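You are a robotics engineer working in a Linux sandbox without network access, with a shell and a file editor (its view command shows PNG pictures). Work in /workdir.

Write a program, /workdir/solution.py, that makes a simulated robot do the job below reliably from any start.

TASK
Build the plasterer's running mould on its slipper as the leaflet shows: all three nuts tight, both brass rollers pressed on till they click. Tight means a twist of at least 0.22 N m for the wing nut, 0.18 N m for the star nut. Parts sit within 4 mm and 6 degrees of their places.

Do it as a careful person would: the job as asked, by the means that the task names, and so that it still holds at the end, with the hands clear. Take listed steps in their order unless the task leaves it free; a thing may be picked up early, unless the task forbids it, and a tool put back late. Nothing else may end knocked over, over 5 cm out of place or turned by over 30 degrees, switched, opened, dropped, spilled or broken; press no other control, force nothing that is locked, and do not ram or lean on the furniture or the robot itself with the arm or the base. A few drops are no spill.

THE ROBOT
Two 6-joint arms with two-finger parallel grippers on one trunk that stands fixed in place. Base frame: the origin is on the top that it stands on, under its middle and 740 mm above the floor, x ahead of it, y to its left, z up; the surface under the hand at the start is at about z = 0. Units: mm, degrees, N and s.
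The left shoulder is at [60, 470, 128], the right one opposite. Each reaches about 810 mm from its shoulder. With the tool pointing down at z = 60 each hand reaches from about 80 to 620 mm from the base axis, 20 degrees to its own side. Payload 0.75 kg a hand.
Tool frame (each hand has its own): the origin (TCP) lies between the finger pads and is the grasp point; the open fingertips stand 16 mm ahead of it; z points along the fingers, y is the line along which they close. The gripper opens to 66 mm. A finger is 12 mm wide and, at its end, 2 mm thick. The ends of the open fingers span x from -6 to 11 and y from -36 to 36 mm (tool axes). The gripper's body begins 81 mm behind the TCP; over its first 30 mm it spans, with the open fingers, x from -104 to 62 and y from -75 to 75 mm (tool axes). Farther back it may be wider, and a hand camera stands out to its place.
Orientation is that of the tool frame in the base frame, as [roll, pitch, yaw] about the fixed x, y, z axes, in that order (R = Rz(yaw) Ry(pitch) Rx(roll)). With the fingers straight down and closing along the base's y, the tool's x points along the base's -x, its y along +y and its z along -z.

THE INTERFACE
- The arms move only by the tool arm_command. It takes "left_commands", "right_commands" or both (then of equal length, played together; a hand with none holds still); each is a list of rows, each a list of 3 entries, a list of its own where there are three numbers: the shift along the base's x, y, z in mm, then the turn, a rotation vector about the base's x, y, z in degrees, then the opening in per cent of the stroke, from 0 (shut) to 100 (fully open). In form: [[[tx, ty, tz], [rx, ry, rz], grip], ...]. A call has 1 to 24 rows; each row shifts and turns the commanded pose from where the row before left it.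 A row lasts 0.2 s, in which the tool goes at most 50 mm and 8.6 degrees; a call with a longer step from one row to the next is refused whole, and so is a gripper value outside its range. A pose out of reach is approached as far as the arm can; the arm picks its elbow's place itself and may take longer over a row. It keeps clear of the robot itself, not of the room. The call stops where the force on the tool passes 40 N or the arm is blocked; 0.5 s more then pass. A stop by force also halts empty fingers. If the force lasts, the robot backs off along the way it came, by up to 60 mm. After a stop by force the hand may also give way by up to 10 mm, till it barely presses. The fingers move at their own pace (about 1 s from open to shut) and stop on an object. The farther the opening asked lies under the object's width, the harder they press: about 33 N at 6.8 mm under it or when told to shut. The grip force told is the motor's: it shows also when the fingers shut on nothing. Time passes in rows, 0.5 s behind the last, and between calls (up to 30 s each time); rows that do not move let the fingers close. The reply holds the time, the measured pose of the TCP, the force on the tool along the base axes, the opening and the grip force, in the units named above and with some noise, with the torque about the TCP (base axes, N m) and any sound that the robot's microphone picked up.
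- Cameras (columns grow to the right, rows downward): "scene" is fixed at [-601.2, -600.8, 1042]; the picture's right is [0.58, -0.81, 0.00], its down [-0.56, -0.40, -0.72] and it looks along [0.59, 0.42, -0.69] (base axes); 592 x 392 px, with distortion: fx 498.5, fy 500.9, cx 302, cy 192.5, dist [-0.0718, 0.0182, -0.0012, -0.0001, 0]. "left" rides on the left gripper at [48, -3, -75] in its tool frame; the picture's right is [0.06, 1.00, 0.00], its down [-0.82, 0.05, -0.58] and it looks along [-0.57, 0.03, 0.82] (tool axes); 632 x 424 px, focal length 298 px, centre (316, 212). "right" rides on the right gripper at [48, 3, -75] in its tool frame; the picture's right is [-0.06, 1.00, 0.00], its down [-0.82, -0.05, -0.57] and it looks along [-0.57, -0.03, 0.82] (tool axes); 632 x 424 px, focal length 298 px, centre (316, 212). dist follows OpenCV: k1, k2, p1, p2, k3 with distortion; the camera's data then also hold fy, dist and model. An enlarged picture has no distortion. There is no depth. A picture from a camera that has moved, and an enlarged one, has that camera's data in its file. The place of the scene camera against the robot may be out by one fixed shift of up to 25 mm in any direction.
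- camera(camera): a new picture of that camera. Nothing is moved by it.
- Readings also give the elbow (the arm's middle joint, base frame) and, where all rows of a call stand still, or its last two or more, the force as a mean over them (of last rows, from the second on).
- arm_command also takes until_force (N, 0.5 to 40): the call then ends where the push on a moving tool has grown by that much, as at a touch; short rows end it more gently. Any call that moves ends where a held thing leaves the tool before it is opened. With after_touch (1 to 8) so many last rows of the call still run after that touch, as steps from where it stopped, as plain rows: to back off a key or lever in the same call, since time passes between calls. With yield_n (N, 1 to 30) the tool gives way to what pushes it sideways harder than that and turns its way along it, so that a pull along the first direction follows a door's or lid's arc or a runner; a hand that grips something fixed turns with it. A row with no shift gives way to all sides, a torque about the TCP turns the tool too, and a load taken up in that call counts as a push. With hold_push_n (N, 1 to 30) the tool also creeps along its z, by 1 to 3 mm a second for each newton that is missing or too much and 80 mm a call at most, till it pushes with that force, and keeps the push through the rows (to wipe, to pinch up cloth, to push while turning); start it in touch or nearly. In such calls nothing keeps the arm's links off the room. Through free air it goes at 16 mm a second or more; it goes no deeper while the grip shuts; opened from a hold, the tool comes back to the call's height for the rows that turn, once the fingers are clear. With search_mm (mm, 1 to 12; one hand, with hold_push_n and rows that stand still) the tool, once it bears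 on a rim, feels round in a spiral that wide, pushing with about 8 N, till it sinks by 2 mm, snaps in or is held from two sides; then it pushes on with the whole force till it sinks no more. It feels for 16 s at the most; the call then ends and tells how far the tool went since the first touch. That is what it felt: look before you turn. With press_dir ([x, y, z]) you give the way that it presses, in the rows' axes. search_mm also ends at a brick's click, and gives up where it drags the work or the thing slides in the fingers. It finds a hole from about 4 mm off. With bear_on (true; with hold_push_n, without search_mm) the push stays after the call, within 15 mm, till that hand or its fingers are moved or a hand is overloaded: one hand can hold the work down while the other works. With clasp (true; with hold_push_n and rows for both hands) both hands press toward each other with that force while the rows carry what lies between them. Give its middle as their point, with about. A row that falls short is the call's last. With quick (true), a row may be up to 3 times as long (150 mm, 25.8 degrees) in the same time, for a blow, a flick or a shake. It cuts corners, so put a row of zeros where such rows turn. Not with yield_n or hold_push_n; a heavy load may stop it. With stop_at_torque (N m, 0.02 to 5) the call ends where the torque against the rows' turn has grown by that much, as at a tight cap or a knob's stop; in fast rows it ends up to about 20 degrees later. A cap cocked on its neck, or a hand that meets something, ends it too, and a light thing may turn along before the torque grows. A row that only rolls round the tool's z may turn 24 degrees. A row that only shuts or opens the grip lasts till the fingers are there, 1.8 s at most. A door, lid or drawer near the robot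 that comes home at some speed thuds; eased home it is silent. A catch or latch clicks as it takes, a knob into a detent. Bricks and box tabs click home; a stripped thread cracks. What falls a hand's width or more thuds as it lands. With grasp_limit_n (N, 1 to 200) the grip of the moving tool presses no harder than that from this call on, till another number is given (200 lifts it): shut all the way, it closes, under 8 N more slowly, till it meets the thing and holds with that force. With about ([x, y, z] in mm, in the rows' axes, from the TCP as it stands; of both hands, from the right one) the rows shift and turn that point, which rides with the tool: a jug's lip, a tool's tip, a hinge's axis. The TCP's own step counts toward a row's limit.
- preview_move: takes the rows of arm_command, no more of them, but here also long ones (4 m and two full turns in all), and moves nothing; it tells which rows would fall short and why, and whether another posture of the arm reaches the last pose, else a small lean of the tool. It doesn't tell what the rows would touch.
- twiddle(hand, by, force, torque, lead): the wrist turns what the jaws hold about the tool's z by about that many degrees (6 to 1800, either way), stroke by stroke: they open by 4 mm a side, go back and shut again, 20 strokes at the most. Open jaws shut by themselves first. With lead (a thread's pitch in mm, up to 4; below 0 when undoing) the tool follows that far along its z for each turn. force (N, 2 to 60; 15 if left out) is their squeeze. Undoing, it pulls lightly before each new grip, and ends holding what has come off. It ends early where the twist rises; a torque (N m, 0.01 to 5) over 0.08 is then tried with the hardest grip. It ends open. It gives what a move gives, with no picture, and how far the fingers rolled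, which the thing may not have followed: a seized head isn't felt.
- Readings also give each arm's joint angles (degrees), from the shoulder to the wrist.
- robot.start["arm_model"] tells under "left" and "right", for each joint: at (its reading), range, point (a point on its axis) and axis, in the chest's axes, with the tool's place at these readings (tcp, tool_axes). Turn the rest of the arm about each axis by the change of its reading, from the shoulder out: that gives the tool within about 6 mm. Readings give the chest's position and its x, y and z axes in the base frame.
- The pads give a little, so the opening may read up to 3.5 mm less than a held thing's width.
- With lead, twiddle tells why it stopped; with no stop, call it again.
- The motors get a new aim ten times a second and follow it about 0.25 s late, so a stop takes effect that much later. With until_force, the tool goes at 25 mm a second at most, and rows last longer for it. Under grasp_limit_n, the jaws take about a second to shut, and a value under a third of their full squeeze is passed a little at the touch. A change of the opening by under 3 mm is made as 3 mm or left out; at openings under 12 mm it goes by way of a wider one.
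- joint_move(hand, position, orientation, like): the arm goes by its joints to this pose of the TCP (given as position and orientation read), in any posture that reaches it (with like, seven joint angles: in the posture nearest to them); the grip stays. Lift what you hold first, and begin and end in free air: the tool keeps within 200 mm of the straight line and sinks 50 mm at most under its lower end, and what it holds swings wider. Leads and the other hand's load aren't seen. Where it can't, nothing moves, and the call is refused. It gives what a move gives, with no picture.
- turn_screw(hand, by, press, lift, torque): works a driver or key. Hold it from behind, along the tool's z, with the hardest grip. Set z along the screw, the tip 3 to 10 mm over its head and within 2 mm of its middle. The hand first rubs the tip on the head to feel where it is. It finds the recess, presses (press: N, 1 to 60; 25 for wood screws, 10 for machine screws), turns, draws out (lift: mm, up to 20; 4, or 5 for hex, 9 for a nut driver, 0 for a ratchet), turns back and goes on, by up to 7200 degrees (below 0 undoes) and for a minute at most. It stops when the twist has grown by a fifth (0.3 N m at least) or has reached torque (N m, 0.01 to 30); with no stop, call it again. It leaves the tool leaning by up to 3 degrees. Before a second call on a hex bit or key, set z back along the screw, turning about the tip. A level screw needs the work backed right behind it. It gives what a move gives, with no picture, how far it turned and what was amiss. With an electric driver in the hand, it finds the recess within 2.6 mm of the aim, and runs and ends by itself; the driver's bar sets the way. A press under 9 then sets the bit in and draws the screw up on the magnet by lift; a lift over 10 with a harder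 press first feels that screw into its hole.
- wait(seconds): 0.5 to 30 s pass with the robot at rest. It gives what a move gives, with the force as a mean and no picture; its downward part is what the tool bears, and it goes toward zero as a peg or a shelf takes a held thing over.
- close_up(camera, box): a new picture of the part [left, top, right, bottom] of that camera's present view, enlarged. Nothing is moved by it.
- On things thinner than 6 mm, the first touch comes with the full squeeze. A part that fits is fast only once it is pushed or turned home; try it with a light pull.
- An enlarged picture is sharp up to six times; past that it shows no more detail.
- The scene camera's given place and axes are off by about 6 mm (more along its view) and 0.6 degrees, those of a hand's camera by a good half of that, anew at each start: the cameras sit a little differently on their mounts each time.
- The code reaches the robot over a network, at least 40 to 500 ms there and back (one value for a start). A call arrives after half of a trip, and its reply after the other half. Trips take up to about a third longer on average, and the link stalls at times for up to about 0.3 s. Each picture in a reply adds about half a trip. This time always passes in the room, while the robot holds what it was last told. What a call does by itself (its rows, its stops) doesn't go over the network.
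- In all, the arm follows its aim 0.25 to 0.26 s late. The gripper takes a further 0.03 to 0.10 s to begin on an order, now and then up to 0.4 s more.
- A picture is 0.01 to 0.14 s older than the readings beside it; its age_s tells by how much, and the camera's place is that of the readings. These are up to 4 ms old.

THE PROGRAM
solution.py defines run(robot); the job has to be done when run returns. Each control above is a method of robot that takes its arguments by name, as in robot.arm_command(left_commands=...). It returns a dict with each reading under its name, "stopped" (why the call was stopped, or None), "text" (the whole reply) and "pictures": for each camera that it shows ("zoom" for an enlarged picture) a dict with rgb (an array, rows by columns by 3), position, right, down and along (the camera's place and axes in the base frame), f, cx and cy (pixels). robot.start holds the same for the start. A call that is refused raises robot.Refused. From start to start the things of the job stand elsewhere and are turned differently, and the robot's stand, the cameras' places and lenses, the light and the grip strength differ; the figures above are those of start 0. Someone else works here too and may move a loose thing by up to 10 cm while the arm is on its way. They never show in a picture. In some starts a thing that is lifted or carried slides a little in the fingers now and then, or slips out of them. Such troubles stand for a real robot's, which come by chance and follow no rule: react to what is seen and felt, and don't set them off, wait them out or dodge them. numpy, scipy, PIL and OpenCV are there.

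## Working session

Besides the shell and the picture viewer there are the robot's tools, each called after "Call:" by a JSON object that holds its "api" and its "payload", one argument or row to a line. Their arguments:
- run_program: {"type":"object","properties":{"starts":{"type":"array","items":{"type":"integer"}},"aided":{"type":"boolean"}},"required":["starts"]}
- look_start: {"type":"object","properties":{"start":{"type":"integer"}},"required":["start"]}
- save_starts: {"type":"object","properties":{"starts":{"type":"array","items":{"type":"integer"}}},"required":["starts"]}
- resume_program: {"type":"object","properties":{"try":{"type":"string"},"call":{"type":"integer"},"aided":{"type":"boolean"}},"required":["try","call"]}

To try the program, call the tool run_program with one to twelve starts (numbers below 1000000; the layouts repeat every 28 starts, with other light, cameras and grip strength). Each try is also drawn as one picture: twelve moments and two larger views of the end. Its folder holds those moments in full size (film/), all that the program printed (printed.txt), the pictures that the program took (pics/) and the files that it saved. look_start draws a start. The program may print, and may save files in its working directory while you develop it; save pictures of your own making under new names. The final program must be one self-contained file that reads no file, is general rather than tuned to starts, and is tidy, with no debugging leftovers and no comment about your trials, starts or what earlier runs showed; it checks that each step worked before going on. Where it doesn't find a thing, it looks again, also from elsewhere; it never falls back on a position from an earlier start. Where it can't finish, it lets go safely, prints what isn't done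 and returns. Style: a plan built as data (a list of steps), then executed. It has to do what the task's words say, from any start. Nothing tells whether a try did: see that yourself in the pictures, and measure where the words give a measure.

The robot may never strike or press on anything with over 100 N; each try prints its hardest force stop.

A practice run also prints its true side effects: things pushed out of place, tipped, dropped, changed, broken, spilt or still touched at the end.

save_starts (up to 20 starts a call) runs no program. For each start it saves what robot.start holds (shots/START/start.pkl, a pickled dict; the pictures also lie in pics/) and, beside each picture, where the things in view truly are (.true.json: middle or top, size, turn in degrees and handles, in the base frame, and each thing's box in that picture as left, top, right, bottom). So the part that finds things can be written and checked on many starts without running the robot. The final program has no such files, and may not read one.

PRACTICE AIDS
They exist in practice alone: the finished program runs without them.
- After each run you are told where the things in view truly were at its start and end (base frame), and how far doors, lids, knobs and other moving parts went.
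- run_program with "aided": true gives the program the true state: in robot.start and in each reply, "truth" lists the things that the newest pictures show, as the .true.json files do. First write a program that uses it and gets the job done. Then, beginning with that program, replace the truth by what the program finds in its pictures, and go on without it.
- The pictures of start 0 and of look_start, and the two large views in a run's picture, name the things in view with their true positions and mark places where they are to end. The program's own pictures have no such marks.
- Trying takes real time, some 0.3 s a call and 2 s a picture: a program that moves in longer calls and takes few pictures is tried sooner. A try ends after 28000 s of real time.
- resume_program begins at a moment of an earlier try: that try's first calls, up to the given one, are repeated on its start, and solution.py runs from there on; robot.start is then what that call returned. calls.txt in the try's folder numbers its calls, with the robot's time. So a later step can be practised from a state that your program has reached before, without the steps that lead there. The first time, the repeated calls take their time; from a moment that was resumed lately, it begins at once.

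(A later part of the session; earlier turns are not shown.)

```bash
cd /workdir && cat src/g_hands.py
```

```text
# ---------------------------------------------------------------- grips

Grip = namedtuple("Grip", "pose width cost")
Move = namedtuple("Move", "cost grip goal opening")
SLID, NUDGED = (2, 2, 2, 5, 5, 5), (3, 3, 0.3, 0.3, 0.3, 4)
PADS = np.array([3.15, 0.0, 10.5])


def pinch(point, heading, lean):
    """The tool's pose with the ends of its pads on both sides of a point."""
    axes = downward(heading, lean)
    return pose(point - axes @ PADS, axes)


def grips(point, width, headings, leans, cost=0.0):
    return [Grip(pinch(np.array(point, float), heading, lean), width, cost + (lean / 35) ** 2)
            for heading in headings for lean in leans]


def low_grips(above, width, headings, leans, cost=0.0):
    """Grips whose lowest corner stays that far above the thing's foot."""
    return [grip for lean in leans for grip in grips(
        Z * (above + 5 * np.sqrt(2) * np.cos(np.radians(abs(lean) - 45))), width, headings, [lean], cost)]


ALL_ROUND, LEANS = range(0, 360, 10), range(-56, 57, 4)
GRIPS = {
    "slipper": grips((41.7, 0, 17), 32.6, (90, 270), range(-12, 13, 6)),
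    "stock": grips((14, 0, 106), 18, (0, 180), range(-28, 29, 7)),
    "template": grips((-42.5, -10.75, 137), 2.5, (0, 180), range(-28, 29, 7)),
    "brace": grips((0, 23, 54), 15.8, (90, 270), range(-42, 43, 7)),
    "washer": low_grips(0.4, 21.5, ALL_ROUND, LEANS),
    "wing nut": [grip for off in range(-30, 31, 10) for grip in low_grips(2.0, 15, (90 + off, 270 + off), LEANS, (off / 25) ** 2)]
    + grips((0, 0, 16), 41, (0, 180), LEANS, 0.5),
    "star nut": [grip for off in range(-20, 31, 10) for grip in grips((0, 0, 22.5), 31, range(off, 360 + off, 60), LEANS, abs(off) / 30)],
    "roller": low_grips(4.0, 24, ALL_ROUND, LEANS),
}


def lowest(kind, T):
    return float(at(T, SKINS[kind])[:, 2].min())


def above(bodies, level):
    """Bodies without the solids that end at that level or below."""
    kept = [([solid for solid in solids if at(T, solid.corners)[:, 2].max() > level + 2], T) for solids, T in bodies]
    return [body for body in kept if body[0]]


def cached(function):
    """Remembers a function of a tool pose and further plain values."""
    known = {}

    def lookup(T, *rest):
        key = (tuple(np.round(T[:3].ravel() * 20).astype(int)), rest)
        if key not in known:
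            known[key] = function(T, *rest)
        return known[key]
    return lookup


# ---------------------------------------------------------------- taking and putting

class Hands:
    """Taking things and putting them somewhere."""

    def __init__(self, cell):
        self.cell = cell

    @staticmethod
    def strain(arm, T):
        """How ill a tool pose suits an arm; infinite where it is out of reach."""
        q = arm.joints(T)
        if joint_room(q) < 1.0 or joint_room(arm.joints(moved(T, Z * 30))) < 0.3:
            return np.inf
        return 1.0 / joint_room(q) + 0.3 * (q[3] / 60) ** 2 + (max(50 - q[2], 0) / 30) ** 2 + 0.2 * (q[5] / 170) ** 2

    def crowding(self, arm, T, opening, obstacles, level):
        """How narrow it is for the hand to go straight down to a pose over a support; infinite if it can't."""
        if at(T, finger_skin(opening))[:, 2].min() < level - 0.3 or at(T, HAND_SKIN)[:, 2].min() < level + 9:
            return np.inf
        path = [arm.joints(moved(T, Z * rise)) for rise in (0, 6, 15, 30)]
        fingers, rest = self.cell.room(arm, path, obstacles, opening, within=16, floor=-16)
        return 3 / fingers + 12 / rest if fingers > 0.7 and rest > 4 else np.inf

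    def moves(self, arm, thing, start, goals, suits=None, later=()):
        """The ways for an arm to take a thing from a pose to one of the goals, the best first."""
        obstacles = [body.shape for body in self.cell.things if body.known and body is not thing] + [TRUNK, *later]
        levels = lowest(thing.name, start), max(lowest(thing.name, goals[0]), goals[0][2, 3])
        blocks = [above(obstacles, level) for level in levels]

        @cached
        def ending(T, width):
            cost = self.strain(arm, T) if suits is None or suits(T) else np.inf
            return cost + self.crowding(arm, T, width + 8, blocks[1], levels[1]) if cost < np.inf else cost

        rated = sorted((grip.cost + self.strain(arm, start @ grip.pose), k) for k, grip in enumerate(GRIPS[thing.name]))
        found, bound = [], np.inf
        for cost, k in rated:
            if cost + 2.1 >= bound:
                break
            grip, best = GRIPS[thing.name][k], (np.inf, OPEN)
            for slack in (5, 9, 14):
                opening = min(grip.width + slack, OPEN)
                crowding = self.crowding(arm, start @ grip.pose, opening, blocks[0], levels[0])
                if crowding == np.inf:
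                    break
                best = min(best, (cost + 5 / slack + crowding, opening))
            if best[0] + 0.9 < bound:
                more, n = min((ending(goal @ grip.pose, grip.width), n) for n, goal in enumerate(goals))
                if more < np.inf:
                    found.append(Move(best[0] + more, grip, goals[n], best[1]))
                    tight = min(arm.spare(arm.joints(T @ grip.pose), best[1]) for T in (start, goals[n])) < 12
                    bound = min(bound, found[-1].cost + 3 * tight)
        return sorted(found, key=lambda move: move.cost)

    def choose(self, arm, thing, start, goals, suits=None, later=()):
        """The best of those ways that the robot's own check passes too; None if there is none."""
        needed = -np.inf
        for move in self.moves(arm, thing, start, goals, suits, later):
            T = start @ move.grip.pose
            spare = arm.spare(arm.joints(T), move.opening)
            if spare > needed:
                if spare <= 18 and arm.load is None:
                    arm.set_grip(move.opening)
                if self.cell.reaches(arm, T):
                    return move
                needed = spare + 1
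        return None

    def watch(self, arm, thing, *others):
        """Look at a thing, first in the whole view with all round it and then enlarged."""
        cell = self.cell
        slacks = {thing: SLID if thing.parent is arm else NUDGED}
        seen = cell.look(arm, [*others, thing], slacks=slacks)[thing]
        points = at(thing.pose, SKINS[thing.name])
        if cell.frame(arm, points) is not None:
            seen = cell.look(arm, [thing], points, slacks)[thing]
        return seen

    def take(self, arm, thing, move):
        cell, grip = self.cell, move.grip
        top = at(thing.pose, SKINS[thing.name])[:, 2].max()
        hover = Z * max(top + 14 - at(thing.pose @ grip.pose, PADS)[2], 25)
        arm.set_grip(move.opening)
        cell.travel(arm, moved(thing.pose @ grip.pose, hover))
        arm.pause()
        if not self.watch(arm, thing, *cell.landmarks(thing)):
            raise Trouble("the %s isn't where it was" % thing.name)
        arm.settle(moved(thing.pose @ grip.pose, hover - Z * 4), 1.5)
        arm.line(moved(thing.pose @ grip.pose, Z * 4))
        cell.look(arm, [thing], at(thing.pose, SKINS[thing.name]))
        arm.settle(moved(thing.pose @ grip.pose, Z * 2), 1.0, tries=3)
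        arm.line(thing.pose @ grip.pose, free=False)
        off = step_of(inv(arm.pose) @ thing.pose @ grip.pose)
        arm.set_grip(0)
        if not -4.5 < arm.opening - grip.width < 3.5:
            raise Trouble("the fingers missed the %s" % thing.name)
        held = arm.pose @ nudge(off * (1, 0, 1, 0, 1, 0)) @ inv(grip.pose)
        thing.put(arm, held, (1.2, 0.6, 1.2, 1.5, 3, 2), arm.pose @ pose(PADS))
        arm.load, arm.clamp = thing, arm.opening

    def lift(self, arm, height):
        arm.line(moved(arm.pose, Z * height))

    def tool_for(self, arm, T):
        """The tool's pose that brings its load to this pose."""
        return T @ inv(arm.load.local)

    def let_go(self, arm, parent, T, spreads):
        """Open the fingers, note the load as resting in that pose, and rise clear of it."""
        thing = arm.load
        arm.set_grip(min(arm.opening + 9, OPEN))
        thing.put(parent, T, spreads)
        arm.load = None
        tips = at(arm.pose, finger_skin(arm.opening))[:, 2].min()
        self.lift(arm, max(at(T, SKINS[thing.name])[:, 2].max() + 16 - tips, 20))

    def lower(self, arm, goal, entry):
        """Let the load down in short, light steps; gives how far above the goal it stopped."""
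        thing = arm.load
        for step in (4, 4, 6, 7, 7, 7, 7, 7):
            before = thing.pose[2, 3] - goal[2, 3]
            arm.line(self.tool_for(arm, moved(goal, Z * max(min(before, entry) - step, -1.5))), 6, free=False)
            off = thing.pose[:3, 3] - goal[:3, 3]
            log('   lower', step_of(inv(goal) @ thing.pose))
            if off[2] < 0.7 or before - off[2] < 1.0:
                break
        return off[2]

    def sighting(self, arm, T, target):
        """A tool pose near this one from which the hand's camera sees some points past its load."""
        cell, thing = self.cell, arm.load
        obstacles, load = cell.around(arm, thing), at(thing.local, SKINS[thing.name])
        rated = []
        for heading in range(0, 360, 30):
            for far in (0, 12, 24):
                near = moved(T, turn(Z * heading) @ X * far)
                eye, q = at(near, arm.camera.local[:3, 3]), arm.joints(near)
                depth = cast(obstacles + [(arm.fingers.solids, near), (thing.solids, near @ thing.local)], eye, unit(target - eye))[0]
                hidden = (depth < np.linalg.norm(target - eye, axis=1) - 6).mean()
                if joint_room(q) > 0.5:
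                    rated.append((hidden + far / 100, len(rated), near, q))
        for _, _, near, q in sorted(rated):
            if cell.room(arm, [q], obstacles, load=load).min() > 7:
                return near
        return T

    def put(self, arm, parent, local, entry=0.0, mouth=(0, 0, 0)):
        """Bring the load to a pose on a thing or on the bench, and let go of it there.
        It starts to go onto a pin or into a hole at the height of entry, with the point that is its mouth."""
        cell, thing = self.cell, arm.load

        def goal(height=0.0):
            return moved(local if parent is None else parent.pose @ local, Z * height)

        def ring():
            return at(goal(entry), np.array(mouth) + [(x, y, 0) for x in (-7, 0, 7) for y in (-7, 0, 7)])

        def look(things, enlarged=True):
            points = np.vstack([at(thing.pose, SKINS[thing.name]), ring()]) if enlarged else None
            return cell.look(arm, things, points, {thing: SLID, parent: NUDGED})

        near = [body for body in cell.things if parent is not None and (
            body is parent or body.parent is parent and norm(body.pose[:3, 3] - goal()[:3, 3]) < 150)]
        cell.travel(arm, self.sighting(arm, self.tool_for(arm, goal(entry + 15)), ring()))
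        arm.pause()
        look(near + [thing], False)
        look(near + [thing])
        arm.line(self.tool_for(arm, goal(entry + 7)))
        for _ in range(3):
            look([thing] + near)
            arm.settle(self.tool_for(arm, goal(entry + 3)), 0.6 if entry else 1.0, at(thing.local, mouth))
            log('   aligned', step_of(inv(goal()) @ thing.pose))
            if self.lower(arm, goal(), entry) < max(entry - 3, 3.5):
                return self.let_go(arm, parent, goal(), (0.4, 0.4, 1.5, 0.5, 0.5, 1.5) if entry else (1, 1, 0.1, 0.1, 0.1, 2))
            arm.line(self.tool_for(arm, goal(entry + 5)))
            thing.loosen((0.5, 0.5, 0.5, 1, 1, 0.5))
        raise Trouble("the %s doesn't go on" % thing.name)
```

```bash
cd /workdir && cat src/j_job.py; cat devhooks.py exp2.py exp5.py mk.sh lg.sh
```

```text
# ---------------------------------------------------------------- the job

Seat = namedtuple("Seat", "pose entry mouth turns")
Thread = namedtuple("Thread", "bottom pitch height ahead opening width torque")
STOCK_TOP = 146.5
THREADS = {"wing nut": Thread(bottom=39.0, pitch=1.25, height=20.5, ahead=66, opening=52, width=15, torque=0.5),
           "star nut": Thread(bottom=148.0, pitch=1.25, height=33.0, ahead=0, opening=46, width=31, torque=0.4)}


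def seat_of(kind, sign):
    """Where a part goes on the slipper, on its left (+1) or right (-1); for a nut, where its thread takes."""
    return {"stock": Seat(flat(0, 0, 22), 18.0, (0, 0, -18), [0]),
            "brace": Seat(flat(42, 65.8 * sign, 22, 90 + 90 * sign), 31.0, (0, -41, 0), [0]),
            "washer": Seat(flat(42, 107 * sign, 34), 19.0, (0, 0, 0), ALL_ROUND),
            "wing nut": Seat(flat(42, 107 * sign, 46.5), 6.5, (0, 0, 0), ALL_ROUND),
            "template": Seat(flat(0, 0, 22), 16.5, (12, 0, 123.5), [0]),
            "star nut": Seat(flat(12, 0, 155), 7.0, (0, 0, 0), ALL_ROUND),
            "roller": Seat(flat(-50, 115 * sign, 26), 8.5, (0, 0, 0), ALL_ROUND)}[kind]


class Job(Hands):
    """The steps that the plan is made of."""

    def __init__(self, cell):
        super().__init__(cell)
        self.slipper, self.fitted = cell.one("slipper"), {}

    def loose(self, kind):
        return [thing for thing in self.cell.all(kind) if thing not in self.fitted.values()]

    def grab(self, arm, thing, move):
        self.cell.park(self.cell.other(arm))
        self.take(arm, thing, move)
        self.lift(arm, {"stock": 40, "template": 25}.get(thing.name, 30))
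        self.watch(arm, thing)
        log('in hand', thing.name, arm.opening, step_of(inv(move.grip.pose) @ inv(thing.local)))

    def rests(self, thing, arm):
        """Free spots to put a thing down at for another grip, the handiest first: (parent, x, y, z)."""
        spots = [(self.slipper, -10, 76 * arm.sign, 22)]
        if thing.name in SYMMETRY and ("stock", 1) in self.fitted:
            spots = [(self.slipper, 42, 0, STOCK_TOP)]
        bench = [(None, x, y * arm.sign, 0) for x in range(200, 381, 30) for y in range(200, 381, 30)]
        others = [body.shape for body in self.cell.things if body.known and body is not thing]
        bench = [spot for spot in bench if gaps(np.array([spot[1:]], float), others, 80)[0] > 40 + np.abs(SKINS[thing.name][:, :2]).max()]
        return spots + sorted(bench, key=lambda spot: np.hypot(spot[1] - 280, abs(spot[2]) - 260))[:2]

    def shift(self, arm, things, goals):
        """Have either arm put one of the things where this arm can bring it to one of the goals from."""
        cell, period = self.cell, SYMMETRY.get(things[0].name, 360)
        for parent, *spot in self.rests(things[0], arm):
            base = np.eye(4) if parent is None else parent.pose
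            rated = {heading: self.moves(arm, things[0], base @ flat(*spot, heading), goals)
                     for heading in range(0, period, 180 if period == 360 else 30)}
            rated = {heading: moves[0].cost for heading, moves in rated.items() if moves}
            poses = [base @ flat(*spot, a) for heading, cost in rated.items() if cost < min(rated.values()) + 0.6
                     for a in range(heading, 360, period)]
            for porter in (arm, cell.other(arm)) if poses else ():
                thing, move = self.best(porter, things, poses)
                if move is not None:
                    log('shift', porter.side, thing.name, spot, 'cost', move.cost, step_of(move.grip.pose), move.opening)
                    self.grab(porter, thing, move)
                    self.put(porter, parent, inv(base) @ move.goal)
                    self.watch(porter, thing, *cell.landmarks(thing))
                    return thing
        raise Trouble("neither hand can get at the %s" % things[0].name)

    def best(self, arm, things, goals):
        options = [(thing, self.choose(arm, thing, thing.pose, goals)) for thing in things]
        return min(options, key=lambda option: np.inf if option[1] is None else option[1].cost)

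    def goals(self, kind, arm):
        seat = seat_of(kind, arm.sign)
        return [self.slipper.pose @ seat.pose @ flat(0, 0, 0, a) for a in seat.turns]

    # ---- the steps

    def centre(self, kind, arm):
        """Draw the slipper to where each arm reaches its own half and both reach the middle."""
        cell, slipper = self.cell, self.slipper
        others = [body.shape for body in cell.things if body.known and body is not slipper] + [TRUNK]
        rated = []
        for x in range(196, 217, 4):
            for y in range(-20, 17, 4):
                for heading in (-6, -3, 0, 3, 6):
                    goal = flat(x, y, 0, heading)
                    points = np.vstack([at(blend(slipper.pose, goal, share), SKINS[kind][::3]) for share in (0.5, 1)])
                    cost = ((x - 208) / 8) ** 2 + ((y + 3) / 10) ** 2 + (heading / 4) ** 2
                    rated.append((cost + (16 - gaps(points, others, 16).min()) ** 2 / 12, len(rated), goal))
        goal = min(rated)[2]
        log('centre', step_of(goal), min(rated)[0])
        off = step_of(inv(goal) @ slipper.pose)
        if norm(off[:2]) < 6 and abs(off[5]) < 3:
            return
        for hand in (arm, cell.other(arm)):
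            move = self.choose(hand, slipper, slipper.pose, [goal])
            if move is not None:
                break
        else:
            raise Trouble("neither hand can get at the slipper")
        cell.park(cell.other(hand))
        self.take(hand, slipper, move)
        for _ in range(2):
            hand.line(self.tool_for(hand, goal), pace=8, free=False)
            hand.pause()
            slipper.loosen((1, 1, 0.3, 0.3, 0.3, 4))
            cell.look(hand, [slipper])
        self.let_go(hand, None, flat(*slipper.pose[:2, 3], 0, heading_of(slipper.pose)), (2, 2, 0.1, 0.05, 0.05, 2))
        self.lift(hand, 40)
        self.watch(hand, slipper)
        log('slipper', step_of(slipper.pose))

    def hand_over(self, kind, arm):
        """Put a part where this arm can take it, unless one is there already."""
        goals = self.goals(kind, arm)
        if self.best(arm, self.loose(kind), goals)[1] is None:
            self.shift(arm, self.loose(kind), goals)

    def fit(self, kind, arm):
        """Put a part in its place on this arm's side."""
        slipper, seat = self.slipper, seat_of(kind, arm.sign)
        thing, move = self.best(arm, self.loose(kind), self.goals(kind, arm))
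        if move is None:
            thing = self.shift(arm, self.loose(kind), self.goals(kind, arm))
            thing, move = self.best(arm, [thing], self.goals(kind, arm))
        if move is None:
            raise Trouble("the %s hand can't get at the %s" % (arm.side, kind))
        log('move', kind, 'cost', move.cost, step_of(move.grip.pose), move.opening)
        local = seat.pose @ flat(0, 0, 0, heading_of(inv(slipper.pose @ seat.pose) @ move.goal))
        self.grab(arm, thing, move)
        self.put(arm, slipper, local, seat.entry, seat.mouth)
        slipper.loosen((0.5, 0.5, 0, 0, 0, 0.3))
        seen = self.watch(arm, thing, slipper)
        off = step_of(inv(local) @ thing.local)
        log('seated', kind, seen, off)
        thing.put(slipper, slipper.pose @ local @ flat(0, 0, 0, off[5] * (kind in THREADS)), (0.3, 0.3, 0.3, 0.2, 0.2, 0.5))
        self.fitted[kind, arm.sign] = thing

    def touch(self, arm, spot, force):
        """Bear down with the shut fingertips at a tool pose in the slipper's frame."""
        cell, slipper = self.cell, self.slipper
        arm.set_grip(0)
        cell.travel(arm, moved(slipper.pose @ spot, Z * 22))
        arm.pause()
        self.watch(arm, slipper)
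        arm.settle(moved(slipper.pose @ spot, Z * 4), 1.0, FINGERTIPS)
        arm.line(moved(slipper.pose @ spot, -Z * 1.5), free=False)
        return arm.bear(-Z * force)

    def window(self, arm, nut, T, opening):
        """The longest run of readings through which the last joint turns the open hand clear of everything."""
        q, obstacles, runs = arm.joints(T), self.cell.around(arm, nut), [[]]
        for roll in range(-166, 167, 4):
            if (self.cell.room(arm, [np.r_[q[:5], roll]], obstacles, opening, within=10) > (1, 6)).all():
                runs[-1].append(roll)
            else:
                runs.append([])
        run = max(runs, key=len)
        if len(run) * 4 <= SYMMETRY[nut.name] + 8:
            raise Trouble("there is no room to turn the %s" % nut.name)
        return run[0], run[-1]

    def tighten(self, kind, arm):
        """Screw a nut down stroke by stroke and draw it tight, while the other hand holds the slipper."""
        cell, slipper, helper = self.cell, self.slipper, self.cell.other(arm)
        nut, thread = self.fitted[kind, arm.sign], THREADS[kind]
        self.touch(helper, flat(-12, 105 * helper.sign, 22) @ low_grips(0, 0, [90 * helper.sign], [25])[0].pose, HOLD)

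        def grip(height):
            return slipper.pose @ pose(np.r_[nut.local[:2, 3], height + thread.height], downward(heading_of(nut.local) + thread.ahead))

        def start():
            T = grip(nut.local[2, 3])
            roll = arm.joints(T)[5]
            return T @ flat(0, 0, 0, first + (roll - first) % SYMMETRY[kind] - roll)

        first, last = self.window(arm, nut, grip(thread.bottom), thread.opening)
        log('window', first, last)
        arm.set_grip(thread.opening)
        cell.travel(arm, moved(start(), Z * 25))
        arm.pause()
        self.watch(arm, nut, slipper)
        arm.settle(moved(start(), Z * 15), 1.0)
        snug, twist = False, 0.0
        for stroke in range(30):
            arm.settle(start(), 1.2, tries=3)
            arm.bear(0 * Z)
            arm.set_grip(0)
            before = arm.q[5]
            log('stroke', stroke, 'grip', arm.opening, 'q6 %.0f' % before, 'nut', nut.local[:3, 3], 'S', step_of(slipper.pose)[[0, 1, 5]])
            if not snug and arm.roll(last - arm.q[5], 12, stop_at_torque=0.12)["stopped"]:
                snug = True
                helper.bear(-Z * HOLD)
            if snug:
                arm.bear(-4 * Z)
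            while snug and twist < thread.torque and arm.q[5] < last:
                arm.roll(4)
                twist = arm.pause(2)[arm.side + "_torque"][2]
                log('   q6 %.0f twist %.2f' % (arm.q[5], twist), arm.opening)
            turned = arm.q[5] - before
            nut.local = moved(nut.local @ flat(0, 0, 0, -turned), -Z * thread.pitch * turned / 360)
            nut.loosen((0, 0, 0.2, 0, 0, 5 + 10 * snug))
            slipper.loosen((0.7, 0.7, 0, 0, 0, 0.3))
            arm.bear(0 * Z)
            arm.set_grip(thread.opening)
            if twist >= thread.torque:
                break
            arm.roll(arm.joints(start())[5] - arm.q[5])
            cell.look(arm, [slipper, nut], at(nut.pose, SKINS[kind]), {slipper: NUDGED, nut: (0, 0, 1, 0, 0, 25)})
            snug = snug and twist > 0.1
            if abs(arm.joints(start())[5] - arm.q[5]) > 20:
                arm.roll(arm.joints(start())[5] - arm.q[5])
        self.lift(arm, 35)
        self.lift(helper, 35)
        nut.loosen((0, 0, 1, 0, 0, 0))
        self.watch(arm, nut, slipper)
        log('tight', kind, twist, nut.local[:3, 3])

    def press(self, kind, arm):
        """Press a roller home on its pin with the fingertips."""
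        roller, slipper = self.fitted[kind, arm.sign], self.slipper
        rated = [(grip.cost + self.strain(arm, slipper.pose @ spot) + self.crowding(
            arm, slipper.pose @ spot, 0, self.cell.around(arm, roller), 22), k, spot)
            for k, grip in enumerate(low_grips(0, 0, range(0, 360, 30), [0]))
            for spot in [flat(*roller.local[:2, 3], roller.local[2, 3] + 18) @ grip.pose]]
        log('press', min(rated)[:2])
        self.touch(arm, min(rated)[2], 4)
        for force in (8, 12, 16, 20, 25, 30):
            reply = arm.bear(-Z * force)
            after = arm.pause(2)
            log('  force', force, after[arm.side + '_force'], at(inv(slipper.pose) @ arm.pose, FINGERTIPS), [k for k in reply if not k.startswith(('left', 'right'))])
            if "click" in reply["text"] + after["text"]:
                break
        self.lift(arm, 30)
        roller.loosen((0, 0, 3, 0, 0, 0))
        self.watch(arm, roller, slipper)
        log('pressed', step_of(roller.local))


HOLD = 12.0
FINGERTIPS = (3.15, 0, 15.5)

PLAN = [
    ("centre", "slipper", "left"),
    ("hand_over", "brace", "left"),
    ("fit", "stock", "left"),
    ("fit", "brace", "right"),
    ("fit", "brace", "left"),
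    ("fit", "washer", "right"),
    ("fit", "washer", "left"),
    ("fit", "wing nut", "right"),
    ("tighten", "wing nut", "right"),
    ("fit", "wing nut", "left"),
    ("tighten", "wing nut", "left"),
    ("fit", "template", "left"),
    ("fit", "star nut", "left"),
    ("tighten", "star nut", "left"),
    ("fit", "roller", "left"),
    ("press", "roller", "left"),
    ("fit", "roller", "right"),
    ("press", "roller", "right"),
]


# ================================================================ development only
import pickle, time, sys, os, traceback
from PIL import Image
np.set_printoptions(precision=2, suppress=True, linewidth=200)
LOGF = open('log.txt', 'w')
STATE = dict(calls=0, pic=0, time=0.0, truth=None, fits=[])
def log(*a):
    print('[%d %.0fs]' % (STATE['calls'], STATE['time']), *a, file=LOGF, flush=True)
class Counted:
    def __init__(s, r): s.r = r; s.start = r.start; s.Refused = r.Refused
    def __getattr__(s, n):
        f = getattr(s.r, n)
        def g(**k):
            STATE['calls'] += 1
            t0 = time.time(); r = f(**k); STATE['in_' + n] = STATE.get('in_' + n, 0) + time.time() - t0; STATE['time'] = r.get('time', STATE['time'])
            if r.get('truth'): STATE['truth'] = r['truth']
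            if r.get('pictures'): STATE['pic'] = STATE['calls']; STATE['raw'] = list(r['pictures'].values())[0]
            extra = {a: b for a, b in k.items() if 'commands' not in a}
            if n not in ('camera', 'close_up', 'preview_move'):
                lines = [l for l in r['text'].split('\n') if l and not l.startswith(('left_', 'right_', 'left joints', 'right joints', 'time', 'chest', 'truth', 'stops so far', 'stopped in'))]
                if r['stopped'] or lines or (extra and n != 'wait'): log(n, extra, 'stopped:', r['stopped'], ' | '.join(lines)[:400])
            if n == 'preview_move' and 'short' in r['text']: log('preview', r['text'][:60])
            return r
        return g
_measure = Cell.measure
def measure(self, picture, arm, thing, *a, **k):
    found, spread = _measure(self, picture, arm, thing, *a, **k)
    if found is not None and not k:
        log('  fit', STATE['pic'], arm.side, thing.name, 'q %.2f n %d' % (found.quality, found.count), 'step', found.step, 'sd', np.sqrt(np.diag(spread)))
        others = self.around(arm, thing) + ([] if thing is arm.fingers else [arm.fingers.shape])
        T = thing.pose @ nudge(found.step)
        o = Outline(picture, arm.camera.pose, (thing.solids, T), others, 5)
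        os.makedirs('ov', exist_ok=True)
        if not hasattr(picture, 'ov'): picture.ov = picture.rgb.copy()
        if len(o.points):
            off, w = find_edges(picture, o, 3)
            for p, a, b in zip(o.pixels, off, w):
                cv2.circle(picture.ov, tuple(int(v) for v in np.round(p * 8)), 7, (0, 255, 255) if b > .25 and abs(a) < 1.2 else (255, 0, 255), -1, cv2.LINE_AA, 3)
        Image.fromarray(picture.ov).save('ov/%04d_%s.jpg' % (STATE['pic'], arm.side), quality=88)
        STATE['fits'].append(dict(pic=STATE['pic'], side=arm.side, kind=thing.name, T=T, cam=arm.camera.pose, q=found.quality, opening=arm.opening, tool=arm.pose,
                                  others=[(t.name, t.pose) for t in self.things if t.known and t is not thing], arm2=(self.other(arm).opening, self.other(arm).links(self.other(arm).q))))
    return found, spread
Cell.measure = measure
_follow = Arm.follow
def follow(self, path, pace=30.0, free=True, **o):
    q0, a0, sag = self.q.copy(), self.aim.copy(), self.doubt.copy()
    r = _follow(self, path, pace, free, **o)
    STATE.setdefault('moves', []).append(dict(call=STATE['calls'], side=self.side, q0=q0, a0=a0, sag=sag, path=np.array(path), aim=self.aim.copy(), q=self.q.copy(), free=free, load=self.load and self.load.name, stopped=r['stopped'], force=r[self.side + '_force']))
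    return r
Arm.follow = follow
def from_truth(cell, truth):
    used = []
    def place(kind, T, sd=(3, 3, .1, .05, .05, 1.5)):
        t = [t for t in cell.all(kind) if t not in used][0]; used.append(t); t.put(None, T, sd)
    place('tray', flat(40, -300), (1, 1, .1, .05, .05, .3)); place('socket', flat(215, 195, 22), (1, 1, .1, .05, .05, .3)); place('hanger', flat(175, 315, 14), (1, 1, .1, .05, .05, .3))
    place('stock', flat(215, 195, 22), (1, 1, .5, .5, .3, .5)); place('template', flat(175, 315, 14), (1, 1, .5, .5, .5, 1))
    for t in truth:
        n = t['name']; x, y, z = t['centre']; h = t['yaw'] + 90
        for kind in ('slipper', 'brace', 'roller', 'leaflet'):
            if kind in n: place(kind, flat(x, y, 0, h), (1, 1, .1, .05, .05, .7))
        if 'star' in n: place('star nut', flat(x, y, 0, h), (1, 1, .1, .05, .05, 3))
        if 'wing' in n: place('wing nut', flat(x, y, 8, h), (1, 1, .1, .05, .05, 2))
        if 'washer' in n:
            peg = np.array([12, -260 if y > -300 else -340]); d = unit(np.r_[peg - (x, y), 0.])
            place('washer', pose((x, y, z - .5), turn(np.cross(d, Z) * t['tilt'])) @ pose((0, 0, -2.5)), (1, 1, .5, .05 + t['tilt'] / 8, .05 + t['tilt'] / 8, .1))
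def checkpoint(obj, name):
    cell = obj if isinstance(obj, Cell) else obj.cell
    r = cell.robot; cell.robot = None
    pickle.dump((obj, STATE['calls']), open('ck_%04d.pkl' % STATE['calls'], 'wb')); cell.robot = r
    log('CHECKPOINT', name)
def restore(robot, path):
    obj, STATE['calls'] = pickle.load(open(path, 'rb'))
    cell = obj if isinstance(obj, Cell) else obj.cell
    cell.robot = robot
    for t in cell.things: t.solids = SHAPES[t.name]
    for t in cell.belief.members:
        if 'known' in t.__dict__: t.placed = t.__dict__.pop('known')
    for a in cell.arms: a.fingers.solids = finger_shape(a.opening)
    return obj
def finish():
    log({k: round(v) for k, v in STATE.items() if k.startswith('in_')}, 'cpu', round(time.process_time()))
    pickle.dump(STATE['fits'], open('fits.pkl', 'wb')); pickle.dump(STATE.get('moves'), open('moves.pkl', 'wb'))
_m = sys.modules['devmod'] = type(sys)('devmod')
for _k, _v in list(globals().items()):
    if isinstance(_v, type) and _v.__module__ == __name__: _v.__module__ = 'devmod'; setattr(_m, _k, _v)
def show(c,A,name,pts=None):
    p=A.snap(None if pts is None else c.frame(A,pts)); Image.fromarray(p.rgb).save('v_%04d_%s.jpg'%(STATE['calls'],name))
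def run(robot):
    robot=Counted(robot);t0=time.time()
    if robot.start['time']>0:
        J=restore(robot,open('/workdir/resume.txt').read().strip());c=J.cell
    else:
        c=Cell(robot);from_truth(c,robot.start['truth']);J=Job(c);J.n=0;S=J.slipper
        for A in c.arms:
            c.go_and_see(A,at(S.pose,[[0,100*A.sign,22]]),260,slopes=(55,70),liking=lambda r:-r[0])
            c.look(A,[S]+[t for t in c.things if t is not S and t.name!='leaflet']);c.park(A)
    try:
        while J.n<len(PLAN):
            name,kind,side=PLAN[J.n];log('STEP',J.n,name,kind,side,'real %.0f'%(time.time()-t0))
            if J.n not in SKIP: getattr(J,name)(kind,getattr(c,side))
            J.n+=1;checkpoint(J,J.n)
        for A in c.arms: c.park(A)
    except Exception: log(traceback.format_exc());print(traceback.format_exc()[-300:])
    finish();print('step',J.n,'real',time.time()-t0)
SKIP=(8,10)
def run(robot):
    robot=Counted(robot);t0=time.time();c=Cell(robot);sc=Scout(c)
    try: sc.survey()
    except Exception: log(traceback.format_exc());print(traceback.format_exc()[-300:])
    pickle.dump([(t.name,t.known,t.pose) for t in c.things],open('found.pkl','wb'))
    checkpoint(c,'survey');finish();print([t.name for t in sc.missing()],'real %.0f'%(time.time()-t0),'sim',STATE['time'],'calls',STATE['calls'])
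#!/bin/bash
# mk.sh [extra files]: build solution.py from the parts
cd /workdir; cat src/*.py "$@" > solution.py; python3 -m py_compile solution.py && python3 -m pyflakes solution.py 2>/dev/null | head
#!/bin/bash
# lg.sh run [all]: the log without the good fits
python3 - "$@" <<'P'
import sys,re
import numpy as np
for l in open('/workdir/runs/%s/log.txt'%sys.argv[1]):
    m=re.match(r'\[(\d+).*fit \d+ (\w+) (.*) q ([\d.]+) n (\d+) step \[(.*?)\] sd \[(.*?)\]',l)
    if m and len(sys.argv)<3:
        st=np.array(m[6].split(),float);sd=np.array(m[7].split(),float)
        if float(m[4])>=.7 and (np.abs(st)<2.5*sd+.15).all(): continue
    print(re.sub(r' +',' ',l.rstrip())[:200])
P
```

```bash
cd /workdir; for s in 56 59 61 69; do echo == $s; grep FOUND runs/030_start$s/log.txt | sed 's/  */ /g' | cut -c1-70; done
```

```text
== 56
[9 33s] FOUND slipper [129.92 -24.71 -0. 0. 0. 9.1 ]
[9 33s] FOUND tray [ 36.74 -331.66 0. -0. 0. 2.39]
[9 33s] FOUND leaflet [405.69 17.85 -0. -0.01 -0. -5.46]
[9 33s] FOUND stock [196.23 174.11 22.08 -0.11 0.53 3.21]
[9 33s] FOUND brace [ 152.58 -290.71 0. -0.01 0. 25.56]
[9 33s] FOUND wing nut [ 66.34 -277.07 8. -0. 0. 35.08]
[10 33s] FOUND washer [ 6.38 -290.11 13.63 30.28 8.32 0.02]
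[11 33s] FOUND template [179.52 297.93 13.97 -0.04 0.16 -1.44]
[11 33s] FOUND roller [ 70.43 186.19 -0. -0. 0. -7.73]
[15 79s] FOUND brace [ 384.67 -314.15 -0. -0.01 -0.01 -42.44]
[30 125s] FOUND star nut [ 27.06 320.21 -0. 0. -0. -179.12]
[40 165s] FOUND roller [ 36.07 141.46 -0. 0. 0. -131.98]
[84 269s] FOUND wing nut [ 80.46 -345.69 8. 0. 0. -19.39]
[91 283s] FOUND washer [ 10.63 -345.69 17.85 -0. 0. 0.7 ]
== 59
[6 14s] FOUND tray [ 35.75 -303.42 -0. -0. -0. 2.08]
[10 31s] FOUND slipper [149.3 12.13 0. 0. -0. -9.98]
[10 31s] FOUND wing nut [ 61.31 -258.97 8. -0. 0. 11.28]
[11 31s] FOUND brace [ 165.93 -268.21 -0. -0.01 -0.01 -10.74]
[11 31s] FOUND washer [ 20.13 -299.92 8. -0. 0. -125.72]
[16 73s] FOUND leaflet [468.9 -95.15 0. 0.02 -0. -6.21]
[16 73s] FOUND brace [ 282.72 -254.23 0. -0. -0.01 -0.53]
[23 106s] FOUND stock [212.84 197.56 22.03 0.22 0.02 0.17]
[23 106s] FOUND template [172.09 317.72 13.99 0.13 0.12 0.04]
[23 106s] FOUND star nut [ 31.78 267.26 -0. -0. -0. -145.25]
[23 106s] FOUND roller [168.58 243.23 -0. 0. 0. -39.26]
[23 106s] FOUND roller [115.03 227.88 -0. 0. 0. 8.91]
[26 106s] FOUND stock [212.3 197.17 21.78 0. 0.27 -0.43]
[30 134s] FOUND wing nut [ 62.24 -339.34 8. -0. -0. 176.34]
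[87 247s] FOUND washer [ 26.84 -339.81 13.64 0.18 32.14 0.07]
== 61
[6 12s] FOUND slipper [236.39 -55.56 0. -0. 0. -10.11]
[6 12s] FOUND brace [ 134.18 -297.18 0. -0. -0. 5.57]
[6 12s] FOUND brace [ 200.59 -321.07 0. -0. -0. -20.75]
[9 33s] FOUND tray [ 39.57 -296.89 0. -0. 0. -1.17]
[9 33s] FOUND stock [225.53 196.23 22.13 -0.04 0.02 -0.81]
[10 33s] FOUND washer [ 12.28 -258.22 18. 0. 0. 0.47]
[10 33s] FOUND washer [ 14.43 -324.06 13.55 -27.51 7.95 0.85]
[11 33s] FOUND star nut [ 9.94 299.32 -0. 0. -0. 94.02]
[11 33s] FOUND roller [ 96.96 268.77 0. 0. 0. 40.88]
[15 75s] FOUND leaflet [ 481.38 -156.71 0. 0.03 0. -2.95]
[20 90s] FOUND template [169.66 319.26 13.96 0.08 0.14 1.34]
[26 103s] FOUND wing nut [ 83.79 -250.09 8. 0. 0. -165.04]
[37 133s] FOUND roller [ 100.5 124.68 -0. -0. -0. -167.13]
[83 227s] FOUND wing nut [ 66.63 -335.93 8. 0. -0. -23.71]
== 69
[6 15s] FOUND slipper [186.56 -53.01 -0. 0. 0. -1.42]
[6 15s] FOUND brace [ 136.05 -340.3 0. 0. -0. 6. ]
[9 37s] FOUND stock [227.3 186.73 22.1 -0.04 0.09 -1.08]
[12 55s] FOUND leaflet [466.74 -3.09 -0.01 0. 0. 9.91]
[12 55s] FOUND brace [ 347.72 -327.6 0. -0. -0. 10.43]
[16 70s] FOUND template [179.94 311.08 13.99 0.1 0.03 -0.06]
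[54 165s] FOUND tray [ 37.12 -303.27 -0.02 0. -0.02 -0.81]
[55 165s] FOUND washer [ 5.07 -308.92 8. -0. -0. -138.54]
[55 165s] FOUND washer [ 9.82 -263.51 17.93 -0. 0. -0.58]
[55 165s] FOUND wing nut [ 63.64 -351.29 8. -0. 0. 153.16]
[55 165s] FOUND wing nut [ 49.09 -263.71 8. 0. -0. -179.67]
[65 195s] FOUND roller [ 10.47 129.61 0. 0. 0. 89.97]
```

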